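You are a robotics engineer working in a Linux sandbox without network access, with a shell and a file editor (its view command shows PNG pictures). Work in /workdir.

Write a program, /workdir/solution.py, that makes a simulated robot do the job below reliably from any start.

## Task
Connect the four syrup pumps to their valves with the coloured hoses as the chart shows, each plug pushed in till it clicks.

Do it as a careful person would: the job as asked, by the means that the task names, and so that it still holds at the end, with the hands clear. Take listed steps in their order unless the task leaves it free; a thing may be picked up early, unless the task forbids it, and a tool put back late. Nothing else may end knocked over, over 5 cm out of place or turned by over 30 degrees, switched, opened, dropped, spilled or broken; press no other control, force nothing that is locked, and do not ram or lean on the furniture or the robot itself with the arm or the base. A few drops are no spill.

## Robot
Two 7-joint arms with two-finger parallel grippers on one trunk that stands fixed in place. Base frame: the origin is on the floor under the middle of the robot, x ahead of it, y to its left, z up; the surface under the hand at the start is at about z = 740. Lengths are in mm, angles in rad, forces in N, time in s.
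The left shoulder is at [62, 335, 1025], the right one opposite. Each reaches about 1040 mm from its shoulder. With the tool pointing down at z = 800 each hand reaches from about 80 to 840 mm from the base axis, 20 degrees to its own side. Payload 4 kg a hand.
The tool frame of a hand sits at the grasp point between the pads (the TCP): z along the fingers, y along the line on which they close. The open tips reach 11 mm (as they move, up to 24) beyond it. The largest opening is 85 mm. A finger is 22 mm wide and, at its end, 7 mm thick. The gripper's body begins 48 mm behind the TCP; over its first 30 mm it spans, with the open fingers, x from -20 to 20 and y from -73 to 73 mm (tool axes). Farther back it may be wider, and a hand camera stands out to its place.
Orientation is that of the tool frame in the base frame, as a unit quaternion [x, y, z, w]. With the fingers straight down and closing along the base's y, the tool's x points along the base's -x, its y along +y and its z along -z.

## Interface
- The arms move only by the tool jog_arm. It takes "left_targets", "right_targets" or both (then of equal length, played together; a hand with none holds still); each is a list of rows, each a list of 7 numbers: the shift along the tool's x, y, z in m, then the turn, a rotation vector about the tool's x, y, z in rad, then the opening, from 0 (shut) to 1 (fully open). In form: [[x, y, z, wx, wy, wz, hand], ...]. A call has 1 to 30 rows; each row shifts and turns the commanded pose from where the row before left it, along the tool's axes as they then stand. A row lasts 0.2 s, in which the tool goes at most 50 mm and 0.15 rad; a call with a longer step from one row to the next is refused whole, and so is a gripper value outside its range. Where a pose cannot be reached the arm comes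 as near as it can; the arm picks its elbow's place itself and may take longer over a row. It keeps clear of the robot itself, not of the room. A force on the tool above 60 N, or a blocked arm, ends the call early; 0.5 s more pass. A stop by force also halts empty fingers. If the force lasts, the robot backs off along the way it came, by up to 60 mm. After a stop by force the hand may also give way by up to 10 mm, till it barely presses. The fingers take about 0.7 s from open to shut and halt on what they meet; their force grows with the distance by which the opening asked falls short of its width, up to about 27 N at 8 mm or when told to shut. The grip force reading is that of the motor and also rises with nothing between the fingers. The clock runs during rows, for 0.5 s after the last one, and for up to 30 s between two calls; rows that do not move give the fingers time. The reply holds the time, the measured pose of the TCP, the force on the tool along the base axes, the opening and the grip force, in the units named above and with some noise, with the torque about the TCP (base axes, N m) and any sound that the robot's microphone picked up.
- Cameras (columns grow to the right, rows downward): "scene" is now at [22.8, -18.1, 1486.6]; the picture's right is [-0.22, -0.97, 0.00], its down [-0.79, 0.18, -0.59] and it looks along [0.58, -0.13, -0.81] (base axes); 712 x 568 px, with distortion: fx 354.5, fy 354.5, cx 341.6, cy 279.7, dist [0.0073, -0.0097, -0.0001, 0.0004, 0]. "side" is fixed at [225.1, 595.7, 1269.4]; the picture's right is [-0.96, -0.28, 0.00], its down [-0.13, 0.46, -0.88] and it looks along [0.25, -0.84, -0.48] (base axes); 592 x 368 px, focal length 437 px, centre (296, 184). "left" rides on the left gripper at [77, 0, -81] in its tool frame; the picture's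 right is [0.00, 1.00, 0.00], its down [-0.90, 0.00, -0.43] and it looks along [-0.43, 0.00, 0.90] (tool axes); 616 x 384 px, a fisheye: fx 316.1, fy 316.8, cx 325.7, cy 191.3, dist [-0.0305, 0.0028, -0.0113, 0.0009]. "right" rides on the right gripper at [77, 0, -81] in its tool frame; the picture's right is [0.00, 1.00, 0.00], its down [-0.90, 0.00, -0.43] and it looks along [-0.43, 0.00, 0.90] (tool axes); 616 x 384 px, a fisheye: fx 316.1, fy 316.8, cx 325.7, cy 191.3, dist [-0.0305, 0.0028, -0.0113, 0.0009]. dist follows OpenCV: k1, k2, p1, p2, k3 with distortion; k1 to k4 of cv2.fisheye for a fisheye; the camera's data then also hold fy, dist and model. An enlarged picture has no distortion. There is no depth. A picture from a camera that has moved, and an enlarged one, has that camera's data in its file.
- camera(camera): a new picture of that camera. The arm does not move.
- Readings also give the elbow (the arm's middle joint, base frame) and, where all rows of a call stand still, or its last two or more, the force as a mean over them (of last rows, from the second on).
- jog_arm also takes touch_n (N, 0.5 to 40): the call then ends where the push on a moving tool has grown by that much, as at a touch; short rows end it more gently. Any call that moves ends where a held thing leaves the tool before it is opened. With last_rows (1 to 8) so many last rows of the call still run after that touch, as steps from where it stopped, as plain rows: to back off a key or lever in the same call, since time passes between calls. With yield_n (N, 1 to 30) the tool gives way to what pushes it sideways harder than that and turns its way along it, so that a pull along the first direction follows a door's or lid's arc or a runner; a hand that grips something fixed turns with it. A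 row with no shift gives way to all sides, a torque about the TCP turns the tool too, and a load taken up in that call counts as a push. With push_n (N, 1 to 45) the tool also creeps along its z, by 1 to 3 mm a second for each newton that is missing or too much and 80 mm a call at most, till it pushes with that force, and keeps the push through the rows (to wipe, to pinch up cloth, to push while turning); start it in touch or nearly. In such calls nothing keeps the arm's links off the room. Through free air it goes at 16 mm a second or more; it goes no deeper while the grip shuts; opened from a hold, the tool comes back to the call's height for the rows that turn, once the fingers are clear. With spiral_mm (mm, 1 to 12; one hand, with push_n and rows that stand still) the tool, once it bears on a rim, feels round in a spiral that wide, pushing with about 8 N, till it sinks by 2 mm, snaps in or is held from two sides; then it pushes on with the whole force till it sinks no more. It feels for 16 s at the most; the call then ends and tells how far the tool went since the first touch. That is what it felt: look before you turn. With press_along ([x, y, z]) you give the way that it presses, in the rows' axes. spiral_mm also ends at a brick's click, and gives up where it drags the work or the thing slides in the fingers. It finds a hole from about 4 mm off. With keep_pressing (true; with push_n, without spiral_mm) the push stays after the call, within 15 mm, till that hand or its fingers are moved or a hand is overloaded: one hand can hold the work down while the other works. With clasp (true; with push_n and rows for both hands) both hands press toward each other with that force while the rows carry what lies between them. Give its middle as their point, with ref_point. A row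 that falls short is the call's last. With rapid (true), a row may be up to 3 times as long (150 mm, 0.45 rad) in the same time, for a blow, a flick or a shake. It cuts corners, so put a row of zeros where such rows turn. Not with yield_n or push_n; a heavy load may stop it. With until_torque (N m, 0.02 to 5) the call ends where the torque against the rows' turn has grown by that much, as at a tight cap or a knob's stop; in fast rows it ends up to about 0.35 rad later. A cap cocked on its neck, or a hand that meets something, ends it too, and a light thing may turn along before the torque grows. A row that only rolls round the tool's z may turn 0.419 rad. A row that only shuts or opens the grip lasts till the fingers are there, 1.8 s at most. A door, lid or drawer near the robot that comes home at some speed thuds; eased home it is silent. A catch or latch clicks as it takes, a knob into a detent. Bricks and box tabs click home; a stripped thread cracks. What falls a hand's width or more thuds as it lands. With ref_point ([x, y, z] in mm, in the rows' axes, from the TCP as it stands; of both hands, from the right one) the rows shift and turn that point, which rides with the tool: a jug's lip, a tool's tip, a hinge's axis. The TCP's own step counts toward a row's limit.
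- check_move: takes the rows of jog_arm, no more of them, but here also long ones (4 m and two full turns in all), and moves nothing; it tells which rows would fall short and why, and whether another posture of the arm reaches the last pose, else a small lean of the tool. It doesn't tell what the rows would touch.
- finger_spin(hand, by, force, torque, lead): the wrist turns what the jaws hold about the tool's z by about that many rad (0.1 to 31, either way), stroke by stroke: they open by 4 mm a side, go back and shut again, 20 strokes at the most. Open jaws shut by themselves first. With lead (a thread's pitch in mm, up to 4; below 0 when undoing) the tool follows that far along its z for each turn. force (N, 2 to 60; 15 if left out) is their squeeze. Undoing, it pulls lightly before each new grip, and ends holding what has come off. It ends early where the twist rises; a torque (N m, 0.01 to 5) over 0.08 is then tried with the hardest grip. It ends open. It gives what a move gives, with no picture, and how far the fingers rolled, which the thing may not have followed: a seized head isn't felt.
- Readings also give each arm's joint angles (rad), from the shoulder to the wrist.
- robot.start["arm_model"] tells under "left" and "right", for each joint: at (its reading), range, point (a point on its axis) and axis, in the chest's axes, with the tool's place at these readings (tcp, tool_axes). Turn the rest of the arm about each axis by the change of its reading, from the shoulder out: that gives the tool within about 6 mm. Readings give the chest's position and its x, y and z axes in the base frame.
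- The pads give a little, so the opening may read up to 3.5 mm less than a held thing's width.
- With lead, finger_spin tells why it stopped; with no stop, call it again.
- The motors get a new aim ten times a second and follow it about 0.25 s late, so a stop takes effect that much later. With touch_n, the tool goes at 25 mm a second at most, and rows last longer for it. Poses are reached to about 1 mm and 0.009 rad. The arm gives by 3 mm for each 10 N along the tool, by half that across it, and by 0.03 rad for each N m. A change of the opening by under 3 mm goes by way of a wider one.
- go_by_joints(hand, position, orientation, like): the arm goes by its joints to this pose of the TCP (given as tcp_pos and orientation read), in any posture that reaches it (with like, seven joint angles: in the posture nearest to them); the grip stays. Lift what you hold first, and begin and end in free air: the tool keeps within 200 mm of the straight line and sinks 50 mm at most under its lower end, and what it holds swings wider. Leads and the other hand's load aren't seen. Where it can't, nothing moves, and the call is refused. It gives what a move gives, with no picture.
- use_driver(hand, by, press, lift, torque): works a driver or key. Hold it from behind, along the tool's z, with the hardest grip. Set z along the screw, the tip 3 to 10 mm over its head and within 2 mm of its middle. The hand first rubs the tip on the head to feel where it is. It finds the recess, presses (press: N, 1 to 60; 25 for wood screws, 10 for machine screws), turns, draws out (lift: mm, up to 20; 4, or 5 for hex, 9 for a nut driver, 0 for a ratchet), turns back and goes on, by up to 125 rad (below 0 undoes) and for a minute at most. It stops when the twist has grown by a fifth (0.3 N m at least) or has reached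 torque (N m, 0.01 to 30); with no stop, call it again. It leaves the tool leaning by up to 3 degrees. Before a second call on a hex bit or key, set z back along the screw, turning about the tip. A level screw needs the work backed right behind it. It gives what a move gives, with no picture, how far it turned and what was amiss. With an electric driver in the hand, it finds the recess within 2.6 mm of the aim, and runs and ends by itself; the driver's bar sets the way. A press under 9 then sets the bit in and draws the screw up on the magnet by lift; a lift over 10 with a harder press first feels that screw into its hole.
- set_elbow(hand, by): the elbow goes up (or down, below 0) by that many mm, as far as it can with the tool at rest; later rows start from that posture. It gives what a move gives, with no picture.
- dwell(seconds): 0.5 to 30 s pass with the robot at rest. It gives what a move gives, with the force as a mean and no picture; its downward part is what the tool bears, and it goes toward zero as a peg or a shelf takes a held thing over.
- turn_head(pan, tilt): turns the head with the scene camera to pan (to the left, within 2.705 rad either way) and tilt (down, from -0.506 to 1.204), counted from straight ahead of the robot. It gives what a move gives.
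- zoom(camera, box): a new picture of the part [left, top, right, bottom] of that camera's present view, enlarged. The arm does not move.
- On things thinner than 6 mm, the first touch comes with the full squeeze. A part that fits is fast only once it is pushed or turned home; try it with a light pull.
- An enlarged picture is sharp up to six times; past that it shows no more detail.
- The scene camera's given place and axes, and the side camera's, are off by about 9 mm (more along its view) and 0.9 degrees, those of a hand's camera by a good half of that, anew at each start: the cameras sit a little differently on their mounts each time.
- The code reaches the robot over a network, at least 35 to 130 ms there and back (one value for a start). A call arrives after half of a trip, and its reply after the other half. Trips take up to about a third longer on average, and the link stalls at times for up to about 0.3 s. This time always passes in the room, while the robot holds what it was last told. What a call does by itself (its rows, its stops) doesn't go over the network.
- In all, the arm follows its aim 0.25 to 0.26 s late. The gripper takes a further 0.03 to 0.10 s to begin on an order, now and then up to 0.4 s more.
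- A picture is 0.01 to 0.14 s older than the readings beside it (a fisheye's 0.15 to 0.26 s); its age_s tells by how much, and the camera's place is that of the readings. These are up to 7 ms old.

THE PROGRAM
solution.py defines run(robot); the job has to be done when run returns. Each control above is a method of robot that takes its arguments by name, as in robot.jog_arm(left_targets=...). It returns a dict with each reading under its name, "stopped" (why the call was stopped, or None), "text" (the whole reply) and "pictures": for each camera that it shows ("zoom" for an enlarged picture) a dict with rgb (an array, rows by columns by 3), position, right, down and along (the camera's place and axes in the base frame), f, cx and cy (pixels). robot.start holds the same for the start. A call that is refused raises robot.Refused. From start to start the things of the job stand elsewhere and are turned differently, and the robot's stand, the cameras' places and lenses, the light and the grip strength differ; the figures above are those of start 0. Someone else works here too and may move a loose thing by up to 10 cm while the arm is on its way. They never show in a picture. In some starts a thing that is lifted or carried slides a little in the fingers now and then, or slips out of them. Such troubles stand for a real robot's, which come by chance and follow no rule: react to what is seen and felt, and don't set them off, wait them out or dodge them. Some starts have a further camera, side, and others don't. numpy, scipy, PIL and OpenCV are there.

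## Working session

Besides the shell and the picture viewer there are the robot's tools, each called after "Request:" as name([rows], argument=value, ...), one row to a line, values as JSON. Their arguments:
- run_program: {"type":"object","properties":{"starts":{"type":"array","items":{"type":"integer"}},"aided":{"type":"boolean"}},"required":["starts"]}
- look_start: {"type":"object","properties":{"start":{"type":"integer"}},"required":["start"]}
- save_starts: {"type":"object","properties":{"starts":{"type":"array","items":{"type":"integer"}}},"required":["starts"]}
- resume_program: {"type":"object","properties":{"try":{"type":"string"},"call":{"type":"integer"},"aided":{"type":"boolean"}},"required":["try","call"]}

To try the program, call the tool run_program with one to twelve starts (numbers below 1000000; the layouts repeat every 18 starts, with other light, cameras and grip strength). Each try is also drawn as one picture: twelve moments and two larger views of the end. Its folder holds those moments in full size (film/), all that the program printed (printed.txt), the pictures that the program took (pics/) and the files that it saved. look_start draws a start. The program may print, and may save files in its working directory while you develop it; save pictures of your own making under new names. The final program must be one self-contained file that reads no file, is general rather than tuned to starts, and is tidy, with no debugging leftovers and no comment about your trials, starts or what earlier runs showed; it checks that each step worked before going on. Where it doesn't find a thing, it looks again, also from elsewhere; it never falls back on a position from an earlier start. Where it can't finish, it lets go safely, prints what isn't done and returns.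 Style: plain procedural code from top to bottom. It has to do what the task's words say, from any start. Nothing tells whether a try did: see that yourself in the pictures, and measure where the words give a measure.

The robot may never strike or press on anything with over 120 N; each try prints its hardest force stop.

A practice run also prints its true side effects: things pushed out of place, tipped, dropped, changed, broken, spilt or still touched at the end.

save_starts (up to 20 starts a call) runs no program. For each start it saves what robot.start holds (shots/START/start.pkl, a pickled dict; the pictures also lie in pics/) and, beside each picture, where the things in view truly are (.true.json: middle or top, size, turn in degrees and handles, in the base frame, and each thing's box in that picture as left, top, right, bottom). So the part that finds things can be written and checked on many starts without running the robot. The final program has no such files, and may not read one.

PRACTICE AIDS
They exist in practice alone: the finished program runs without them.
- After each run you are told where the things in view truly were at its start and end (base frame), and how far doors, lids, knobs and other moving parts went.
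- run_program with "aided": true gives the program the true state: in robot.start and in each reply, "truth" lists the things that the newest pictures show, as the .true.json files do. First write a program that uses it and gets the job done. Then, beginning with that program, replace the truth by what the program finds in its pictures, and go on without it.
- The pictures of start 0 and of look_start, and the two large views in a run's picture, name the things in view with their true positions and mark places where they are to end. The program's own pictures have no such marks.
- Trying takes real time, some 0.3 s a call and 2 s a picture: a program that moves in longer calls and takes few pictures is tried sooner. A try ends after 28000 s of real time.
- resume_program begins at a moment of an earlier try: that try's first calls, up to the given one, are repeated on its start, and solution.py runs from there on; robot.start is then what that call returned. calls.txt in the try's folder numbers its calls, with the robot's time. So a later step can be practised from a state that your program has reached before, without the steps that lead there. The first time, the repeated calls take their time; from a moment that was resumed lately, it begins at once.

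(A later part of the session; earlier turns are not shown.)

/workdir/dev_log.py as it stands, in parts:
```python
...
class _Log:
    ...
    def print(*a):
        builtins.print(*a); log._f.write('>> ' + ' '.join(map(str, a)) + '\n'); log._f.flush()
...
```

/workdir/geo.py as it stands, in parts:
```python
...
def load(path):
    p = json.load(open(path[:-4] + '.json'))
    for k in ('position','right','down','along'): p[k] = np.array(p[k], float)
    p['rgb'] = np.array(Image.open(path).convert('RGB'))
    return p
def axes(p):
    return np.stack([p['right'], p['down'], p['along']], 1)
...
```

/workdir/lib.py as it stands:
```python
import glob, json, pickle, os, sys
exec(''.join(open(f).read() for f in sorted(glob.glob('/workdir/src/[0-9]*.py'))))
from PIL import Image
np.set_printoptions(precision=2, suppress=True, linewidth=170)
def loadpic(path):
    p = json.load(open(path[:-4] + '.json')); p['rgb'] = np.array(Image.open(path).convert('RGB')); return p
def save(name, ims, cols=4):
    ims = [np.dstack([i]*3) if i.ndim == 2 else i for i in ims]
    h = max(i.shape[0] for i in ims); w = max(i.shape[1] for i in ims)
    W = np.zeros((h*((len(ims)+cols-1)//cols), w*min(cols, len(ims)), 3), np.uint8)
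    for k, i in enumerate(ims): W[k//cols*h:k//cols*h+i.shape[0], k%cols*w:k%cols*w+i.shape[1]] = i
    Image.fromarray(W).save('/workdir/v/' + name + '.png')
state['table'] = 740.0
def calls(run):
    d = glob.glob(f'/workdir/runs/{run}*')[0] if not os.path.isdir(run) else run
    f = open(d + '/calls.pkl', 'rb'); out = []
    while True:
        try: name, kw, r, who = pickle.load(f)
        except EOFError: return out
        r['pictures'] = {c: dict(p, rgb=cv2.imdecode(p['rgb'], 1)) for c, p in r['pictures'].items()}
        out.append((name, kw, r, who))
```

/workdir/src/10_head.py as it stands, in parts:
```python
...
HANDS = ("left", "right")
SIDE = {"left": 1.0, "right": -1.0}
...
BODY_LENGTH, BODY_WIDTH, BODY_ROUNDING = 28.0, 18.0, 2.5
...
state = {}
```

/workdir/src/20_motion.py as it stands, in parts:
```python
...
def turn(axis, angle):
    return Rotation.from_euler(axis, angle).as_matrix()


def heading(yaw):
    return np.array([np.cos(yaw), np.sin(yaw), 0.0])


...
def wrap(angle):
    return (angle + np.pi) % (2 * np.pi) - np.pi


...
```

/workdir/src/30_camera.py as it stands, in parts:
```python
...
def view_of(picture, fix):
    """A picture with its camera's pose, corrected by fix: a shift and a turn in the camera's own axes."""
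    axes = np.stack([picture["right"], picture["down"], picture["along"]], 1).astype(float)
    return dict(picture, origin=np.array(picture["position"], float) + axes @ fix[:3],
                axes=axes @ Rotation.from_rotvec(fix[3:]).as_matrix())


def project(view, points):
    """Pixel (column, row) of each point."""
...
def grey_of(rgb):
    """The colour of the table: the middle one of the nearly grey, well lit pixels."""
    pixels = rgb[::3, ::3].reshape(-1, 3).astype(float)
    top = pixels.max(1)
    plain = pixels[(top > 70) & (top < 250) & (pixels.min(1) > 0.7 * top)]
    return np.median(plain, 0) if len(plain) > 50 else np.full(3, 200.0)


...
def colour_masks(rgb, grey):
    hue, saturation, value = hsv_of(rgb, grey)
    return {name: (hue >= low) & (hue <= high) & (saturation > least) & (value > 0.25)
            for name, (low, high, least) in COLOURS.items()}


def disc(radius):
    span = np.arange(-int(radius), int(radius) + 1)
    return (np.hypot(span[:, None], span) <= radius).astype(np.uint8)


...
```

View /workdir/v/a.png

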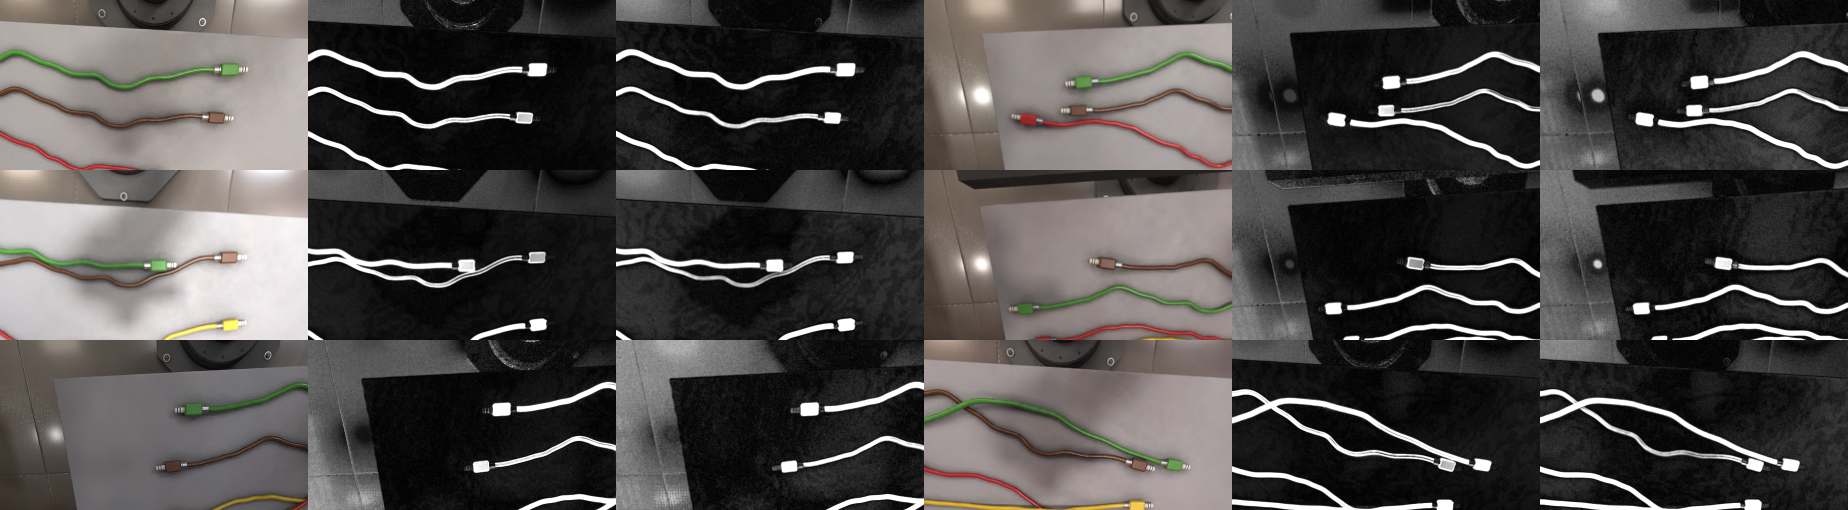

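```bash
cd /workdir; python3 - <<'E'
s=open('/workdir/src/30_camera.py').read()
s=s.replace('''    return {name: (hue >= low) & (hue <= high) & (saturation > least) & (value > 0.25)''','''    strength = saturation * np.clip(1.4 * value, 1.0, 1.4)
    return {name: (hue >= low) & (hue <= high) & (strength > least) & (value > 0.2)''')
open('/workdir/src/30_camera.py','w').write(s)
E
cat > src/55_plugs.py <<'E'


# ---------------------------------------------------------------- a plug, close up

def body_outline(view, colour, middle):
    """Pixels on the convex outline of the plug's body nearest to middle, or None."""
    scale = view["f"] / ((middle - view["origin"]) @ view["axes"][:, 2])
    mask = colour_masks(cv2.GaussianBlur(view["rgb"], (0, 0), 1.0), state["grey"](view))[colour].astype(np.uint8)
    mask = cv2.morphologyEx(cv2.morphologyEx(mask, cv2.MORPH_OPEN, disc(0.6 * scale)), cv2.MORPH_CLOSE, disc(0.6 * scale))
    cores, count = ndimage.label(ndimage.distance_transform_edt(mask) > 6.5 * scale)
    if count == 0:
        return None
    centres = np.array(ndimage.center_of_mass(mask, cores, range(1, count + 1)))[:, ::-1]
    gaps = np.linalg.norm(centres - project(view, middle), axis=1)
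    if gaps.min() > 16 * scale:
        return None
    core = cores == gaps.argmin() + 1
    parts = ndimage.label(mask & (ndimage.distance_transform_edt(~core) < 11 * scale))[0]
    return cv2.convexHull(np.argwhere(parts == parts[core][0])[:, ::-1].astype(np.int32))[:, 0]


def fit_plug(view, colour, middle, axes, slack):
    """Middle and axes (x to the nose) of the plug whose body fits the picture, or None.

    slack says how far the guess may be off: along and about each of its axes.
    """
    outline = body_outline(view, colour, middle)
    if outline is None:
        return None
    half = np.array([BODY_LENGTH, BODY_WIDTH, BODY_WIDTH]) / 2 - BODY_ROUNDING
    corners = half * list(itertools.product((-1, 1), repeat=3))
    ways = np.array([heading(angle)[:2] for angle in np.arange(72) * np.pi / 36])
    extent = (outline @ ways.T).max(0) + 0.5

    def pose(change):
        return middle + axes @ (change * slack)[:3], axes @ Rotation.from_rotvec((change * slack)[3:]).as_matrix()

    def misses(change):
        place, turned = pose(change)
        points = place + corners @ turned.T
        scale = view["f"] / ((points - view["origin"]) @ view["axes"][:, 2])
        return ((project(view, points) @ ways.T + BODY_ROUNDING * scale[:, None]).max(0) - extent) / scale.mean()

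    fit = least_squares(lambda change: np.r_[misses(change) / 0.6, change], np.zeros(6), loss="soft_l1", diff_step=None)
    state["misfit"] = misses(fit.x)
    return pose(fit.x) if np.percentile(np.abs(misses(fit.x)), 70) < 0.9 else None
E
cat > t10.py <<'E'
from lib import *
import time
cal=pickle.load(open('calib.pkl','rb'))
state['grey']=lambda v:grey_of(v['rgb'])
ims=[];M=[];E=[]
for d in cal:
    cs=calls(d)
    pics=[p for c in cs[1:] for p in c[2]['pictures'].values()]
    k=16; s=''
    for c in ('brown','yellow','red','green'):
        T=sorted([x for x in cs[0][2]['truth'] if x['name']==c+' plug'],key=lambda x:-x['centre'][1])
        if len(T)!=2: continue
        for h,t in zip(HANDS,T):
            v=view_of(pics[k],cal[d][h][1]); k+=1
            yaw=np.radians(t['yaw']+90)
            ok=t['tilt']==90 and abs(wrap(yaw-SIDE[h]*1.57))<.6
            if not ok: yaw=SIDE[h]*1.57
            mid=np.array(t['centre'])-8*heading(yaw); g=np.r_[mid[:2]+[2,-3],749]
            r=fit_plug(v,c,g,turn('z',yaw+.06),np.array([10,10,2,.05,.05,.2]))
            if r is None: s+=' None'; continue
            e=(r[0]+8*r[1][:,0]-t['centre'])@turn('z',yaw); ey=np.degrees(wrap(np.arctan2(r[1][1,0],r[1][0,0])-yaw))
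            s+=' %s%s%4.1f %4.1f %4.1f %3.0f|'%(c[0],' ' if ok else '*',*e,ey)
            if ok: M.append(state['misfit']); E.append([*e,ey])
    print('%2d'%(int(d.split('start')[1])%18),s)
print(np.mean(E,0),np.std(E,0)); print(np.mean(M,0)[::3]); print(np.std(M,0)[::3])
E
python3 t10.py
```

```text
 2  b  3.1  0.8 -9.9  -0| b  5.6  0.1 -13.5  -1| y -1.2 -0.7  3.5  -1| y  1.4 -0.3 -3.6  -1| r  1.8  0.3 -4.8   0| r  2.6 -0.0 -6.8  -0| g* 1.3  0.2 -2.9   2| g  3.3 -0.4 -9.5   0|
 5  b  5.2 -0.8 -12.1   1| b  3.7 -1.7 -9.0   0| y  0.9  0.1 -3.3   1| y* 0.3  1.3  2.7  19| r  2.4  0.4 -4.8  -0| r  1.7  0.5 -4.2  -1| g  3.4 -0.1 -6.9   1| g* 1.9 -0.2 -4.4   5|
 4  b  4.2  0.1 -11.0  -1| b  5.4  0.6 -10.8  -1| y  1.3 -0.0 -1.1   0| y  0.7  0.1 -2.2  -2| r  1.9  1.4 -6.2  -1| r  3.0  0.7 -6.1  -1| g  3.5  0.8 -8.5  -1| g  3.6  0.5 -7.8  -0|
 7  b  4.7 -0.6 -11.5  -1| b  4.4 -0.3 -11.0  -1| y -1.2  0.4 -0.3   6| y  0.3 -1.1 -1.6  -7| r  1.5  0.7 -5.0  -1| r  2.5  0.5 -7.0  -1| g  2.2  0.6 -6.7   0| g  2.4 -0.2 -5.4  -0|
 9  b* 4.8 -0.9 -10.9   9| b* 4.2  1.4 -8.0  12| y  3.3  0.3 -5.2   1| y  2.3  1.6 -3.4   0| r  2.9 -1.4 -6.7   1| r  0.8  1.7 -1.3  -1| g  3.2 -0.6 -6.1  -0| g  2.3  1.8 -5.9  -0|
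12  b  2.9  1.8 -7.3  -1| b  6.5  1.3 -11.2  -1| y* 2.0  1.7 -4.4   4| y* 1.3 -0.5 -1.4  -6| r  2.2  0.4 -3.4  -2| r  2.8  0.2 -5.8  -1| g  2.3  0.7 -5.9  -0| g  2.8 -1.0 -7.2  -1|
16  b  1.6  0.8 -7.6   0| b  6.2  0.9 -11.5  -1| y  1.5  1.0 -5.8   0| None r* 1.4  1.0 -6.6  13| r* 3.4  1.7 -4.0  10| g  0.9  0.5 -4.1   1| g  4.0  0.9 -7.5  -1|
11  b  3.7 -0.2 -6.7  -1| b  5.1 -0.0 -10.3   1| y  3.0  0.2 -5.1   0| y  4.9 -0.8 -8.8  -0| r  2.3 -0.5 -5.7   0| r  2.0  0.4 -4.3   1| g  3.7  0.8 -6.2  -1| g  3.2  0.8 -7.0   1|
15  b  3.3  0.1 -9.0  -1| b  3.5  1.5 -10.4  -1| y  1.9  0.7 -4.3  -0| y  0.4  0.9 -2.6  -1| r  1.9 -0.1 -5.4  -1| r -0.0  1.4 -4.9  -0| g  2.1 -0.1 -6.5  -1| g  1.4  2.1 -7.2  -1|
 0  None b  5.2  1.4 -11.0  -1| y  0.9  0.6 -2.3   6| y  0.8  0.5 -2.5  -9| r  2.3 -0.5 -4.5   0| r  2.8  0.2 -6.3  -0| g  3.0 -0.7 -6.9   0| g  2.7  1.7 -8.1   1|
 3  b* 3.7  0.7 -7.3   6| b* 3.4  0.5 -12.5  24| y  0.7  0.4 -1.9  -0| y -0.3 -1.8 -5.1  -1| r  2.3 -0.2 -6.8   2| r  1.0 -0.6 -6.5   1| g  2.8  1.1 -6.0   1| g  2.5 -0.4 -8.9   1|
 8  None b  5.0  1.0 -12.7  -2| y  0.3  3.1  6.1   4| y*-1.3  2.2  4.8  17| r* 2.2  0.6 -4.8 -15| r* 2.4  1.3 -6.0  -5| g  0.6  0.8  1.1   1| g  2.0  1.6 -6.8  -1|
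[ 2.52  0.37 -6.16 -0.25] [1.59 0.88 3.48 1.8 ]
[-0.07 -0.04  0.13  0.16  0.06 -0.06 -0.11 -0.05  0.09  0.21  0.16  0.04 -0.11 -0.08  0.04  0.09  0.   -0.07 -0.07  0.16  0.19  0.16  0.03 -0.03]
[0.34 0.3  0.15 0.17 0.22 0.29 0.35 0.31 0.17 0.14 0.17 0.27 0.74 0.45 0.2  0.27 0.29 0.37 0.5  0.42 0.35 0.31 0.19 0.19]
```

```bash
cd /workdir; cat > t11.py <<'E'
from lib import *
cal=pickle.load(open('calib.pkl','rb'))
state['grey']=lambda v:grey_of(v['rgb'])
ims=[]
for d,ks in (('runs/010_start115',(16,18,19,20)),('runs/010_start216',(16,17,19,23)),('runs/010_start8',(16,18,22)),('runs/010_start16',(19,))):
    cs=calls(d)
    pics=[p for c in cs[1:] for p in c[2]['pictures'].values()]
    k=15
    for c in ('brown','yellow','red','green'):
        T=sorted([x for x in cs[0][2]['truth'] if x['name']==c+' plug'],key=lambda x:-x['centre'][1])
        for h,t in zip(HANDS,T):
            k+=1
            if k not in ks: continue
            v=view_of(pics[k],cal[d][h][1]); yaw=SIDE[h]*1.57
            mid=np.array(t['centre'])-8*heading(yaw)
            im=v['rgb'].copy()
            m=colour_masks(cv2.GaussianBlur(v["rgb"], (0, 0), 1.0), grey_of(v['rgb']))[c].astype(np.uint8)
            cv2.drawContours(im,cv2.findContours(m,cv2.RETR_LIST,cv2.CHAIN_APPROX_NONE)[0],-1,(0,255,255),1)
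            x,y=project(v,mid).astype(int)
            ims.append(im[y-140:y+140,x-110:x+110])
save('a',ims,6)
E
python3 t11.py
```

```text
(no output)
```

View /workdir/v/a.png

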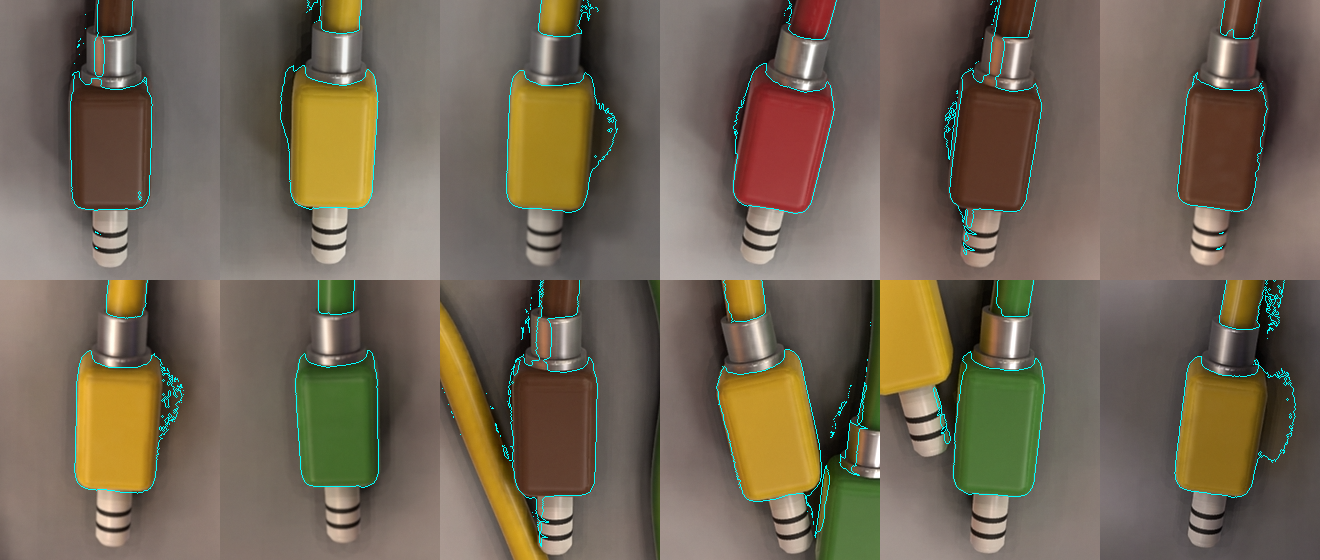

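```bash
cd /workdir; python3 - <<'E'
s=open('/workdir/src/55_plugs.py').read()
a=s.index('def body_outline'); b=s.index('def fit_plug')
s=s[:a]+'''def body_outline(view, colour, middle):
    """Pixels on the convex outline of the plug's body nearest to middle, or None."""
    scale = view["f"] / ((middle - view["origin"]) @ view["axes"][:, 2])
    rgb, grey = cv2.GaussianBlur(view["rgb"], (0, 0), 1.0), grey_of(view["rgb"])
    mask = cv2.morphologyEx(colour_masks(rgb, grey)[colour].astype(np.uint8), cv2.MORPH_CLOSE, disc(0.4 * scale))
    cores, count = ndimage.label(ndimage.distance_transform_edt(mask) > 6.5 * scale)
    if count == 0:
        return None
    centres = np.array(ndimage.center_of_mass(mask, cores, range(1, count + 1)))[:, ::-1]
    gaps = np.linalg.norm(centres - project(view, middle), axis=1)
    if gaps.min() > 16 * scale:
        return None
    core = cores == gaps.argmin() + 1
    chroma = np.ptp(rgb / grey, axis=2)
    mask &= (chroma > 0.45 * np.median(chroma[core])) & (ndimage.distance_transform_edt(~core) < 11 * scale)
    parts = ndimage.label(cv2.morphologyEx(mask, cv2.MORPH_OPEN, disc(1.2 * scale)))[0]
    body = parts == np.bincount(parts[core], minlength=2)[1:].argmax() + 1
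    return cv2.convexHull(np.argwhere(body)[:, ::-1].astype(np.int32))[:, 0] if body.any() else None


'''+s[b:]
open('/workdir/src/55_plugs.py','w').write(s)
E
sed -i 's/\[10,10,2,.05,.05,.2\]/[10,10,.1,.03,.02,.2]/' t10.py; python3 t10.py
```

```text
 2  b -0.4  0.3  2.1   0| None y -0.0  0.6  2.1   1| y -0.0 -0.7  2.3   1| r  0.1  0.6  2.3  -0| r  0.0 -0.4  2.4  -0| g* 0.4  0.5  1.1   1| g -0.4 -0.8  2.4   0|
 5  None b  0.6 -1.1  2.1   1| y -0.1  0.4  2.2   1| y* 2.1  0.5  0.9  18| r  0.5  0.1  2.1   0| r  0.1 -0.1  1.7  -0| g  0.8  0.0  2.2  -0| g* 0.6 -0.3  2.0   5|
 4  b -0.3  0.2  2.2   0| b  1.2  0.4  2.2  -1| y  0.8  0.0  2.4  -0| y  0.1 -0.3  2.2   0| r -0.3  1.6  2.3  -0| r  0.6  0.2  2.1   0| None g  1.0 -0.0  2.2   0|
 7  b  0.4 -0.3  2.3  -1| b  0.2  0.2  2.1  -0| y -0.7  0.3  2.3   0| y -0.1 -1.3  2.0  -0| r -0.4  0.5  2.3   0| r -0.2 -0.3  2.0  -0| g  0.2  0.9  2.3  -0| g  0.6 -0.3  2.1  -0|
 9  b* 1.1 -0.8  1.2   9| b* 1.8  1.1  1.1  11| y  0.8  0.5  2.2   0| y  1.2  1.8  2.1  -0| r  0.3 -0.2  1.8   0| r  0.5  1.3  2.1  -0| g  1.1 -0.2  2.4  -0| g  0.4  1.4  2.1  -1|
12  b -0.0  1.5  1.6   0| None y* 0.3  1.6  1.1   3| y* 0.9 -0.9  1.2  -5| r  0.8  0.2  1.9  -0| r  0.4 -0.8  1.8  -1| g  0.0  0.9  2.2  -0| g  0.0 -1.6  2.1  -0|
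16  b -1.6  0.9  2.0  -0| b  1.8  1.1  2.3  -0| y -0.7  0.8  2.4   0| y  1.2  0.9  2.2   1| r*-0.9  1.2  0.1  12| r* 2.0  1.6  2.3  10| g -0.6  0.8  2.3  -0| g  1.0  0.5  2.3   0|
11  b  1.2  0.2  2.1  -1| b  1.4  0.2  2.4   1| y  1.1  0.3  2.1  -1| y  1.3  0.1  2.4   0| r  0.3  0.1  1.8  -1| r  0.7  0.3  2.2   2| g  1.8  1.3  2.0   0| g  0.8  0.5  2.4   1|
15  b -0.1 -0.2  1.8  -0| b -0.5  0.8  2.1  -0| y  0.5  0.3  2.0  -1| y -0.9  0.7  1.8  -0| r  0.4  0.0  2.1  -1| r -1.8  0.8  1.9   1| g  0.1 -0.5  2.1  -0| g -1.3  1.5  2.0   0|
 0  b -0.2 -0.4  1.9   1| None y  0.1  0.1  2.2  -0| y  0.4  0.7  2.2  -0| r  0.8 -0.4  2.3   1| r  0.8  0.0  2.3  -0| g  0.6 -0.4  2.1   0| g  0.1  1.9  2.3   1|
 3  b* 1.2  1.2  1.2   6| None y  0.2  0.7  2.2   0| y -2.1 -2.3  2.2   0| r  0.1  0.5  2.1   1| r -1.0 -0.4  2.2   1| g  0.9  1.6  2.2   0| None
 8  b  1.0  0.8  1.8  -0| None y  1.3  1.6  1.8   0| y* 1.6  1.0  1.2  18| r* 1.0  0.9  0.1 -14| r* 0.6  1.1  0.1  -4| g  1.0  1.1  2.1  -1| g -0.4  0.9  2.0  -1|
[0.26 0.31 2.13 0.04] [0.77 0.78 0.18 0.52]
[0.26 0.45 0.6  0.61 0.46 0.31 0.21 0.25 0.5  0.69 0.69 0.59 0.46 0.55 0.49 0.43 0.32 0.21 0.15 0.48 0.61 0.65 0.62 0.53]
[0.22 0.28 0.18 0.18 0.19 0.21 0.24 0.32 0.26 0.23 0.22 0.3  0.28 0.17 0.23 0.32 0.37 0.38 0.52 0.57 0.44 0.39 0.27 0.11]
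```

```bash
cd /workdir; python3 - <<'E'
s=open('/workdir/src/55_plugs.py').read()
s=s.replace('''least_squares(lambda change: np.r_[misses(change) / 0.6, change], np.zeros(6), loss="soft_l1", diff_step=None)''','''least_squares(lambda change: np.r_[np.arcsinh(misses(change) / 0.6), change], np.zeros(6))''')
open('/workdir/src/55_plugs.py','w').write(s)
E
for L in "28.0, 18.0, 2.5" "26.0, 17.6, 2.5" "26.0, 17.6, 3.0" "26.6, 17.6, 3.0"; do sed -i "s/^BODY_LENGTH, BODY_WIDTH, BODY_ROUNDING = .*/BODY_LENGTH, BODY_WIDTH, BODY_ROUNDING = $L/" src/10_head.py; echo $L; python3 t10.py > o.txt; grep -o None o.txt | wc -l; tail -3 o.txt; done
```

```text
28.0, 18.0, 2.5
84
[0.3  0.58 0.33 0.06] [0.91 0.71 0.06 0.49]
[0.36 0.38 0.66 0.82 0.75 0.71 0.67 0.48 0.68 0.84 0.7  0.55 0.45 0.35 0.71 0.95 0.92 0.71 0.4  0.89 1.73 1.58 1.13 0.53]
[0.22 0.26 0.18 0.15 0.15 0.18 0.46 0.34 0.19 0.17 0.2  0.23 0.22 0.27 0.53 0.71 0.56 0.38 0.5  0.8  0.72 0.73 0.6  0.29]
26.0, 17.6, 2.5
2
[ 0.69  0.3   0.18 -0.04] [0.75 0.76 0.1  0.68]
[0.11 0.22 0.36 0.4  0.31 0.22 0.17 0.16 0.32 0.44 0.39 0.28 0.16 0.14 0.19 0.25 0.25 0.23 0.26 0.51 0.55 0.45 0.26 0.02]
[0.15 0.16 0.17 0.2  0.23 0.24 0.28 0.35 0.27 0.23 0.19 0.16 0.15 0.17 0.18 0.3  0.38 0.46 0.65 0.63 0.44 0.36 0.24 0.16]
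26.0, 17.6, 3.0
0
[ 0.76  0.31  0.06 -0.04] [0.75 0.76 0.09 0.69]
[ 0.03  0.09  0.14  0.14  0.06  0.02  0.04 -0.01  0.09  0.19  0.16  0.13  0.09  0.03 -0.01 -0.01 -0.02  0.01  0.09  0.3   0.28  0.18  0.02 -0.13]
[0.17 0.13 0.15 0.18 0.22 0.24 0.27 0.3  0.24 0.21 0.18 0.15 0.15 0.21 0.17 0.31 0.43 0.53 0.72 0.65 0.43 0.34 0.22 0.21]
26.6, 17.6, 3.0
2
[0.7  0.32 0.14 0.02] [0.75 0.75 0.08 0.64]
[ 0.06  0.14  0.25  0.29  0.24  0.22  0.25  0.2   0.27  0.33  0.26  0.18  0.11  0.1   0.12  0.18  0.21  0.27  0.36  0.58  0.54  0.39  0.18 -0.04]
[0.15 0.14 0.16 0.19 0.22 0.24 0.28 0.32 0.25 0.21 0.18 0.14 0.15 0.18 0.18 0.32 0.42 0.51 0.68 0.65 0.46 0.37 0.23 0.17]
```

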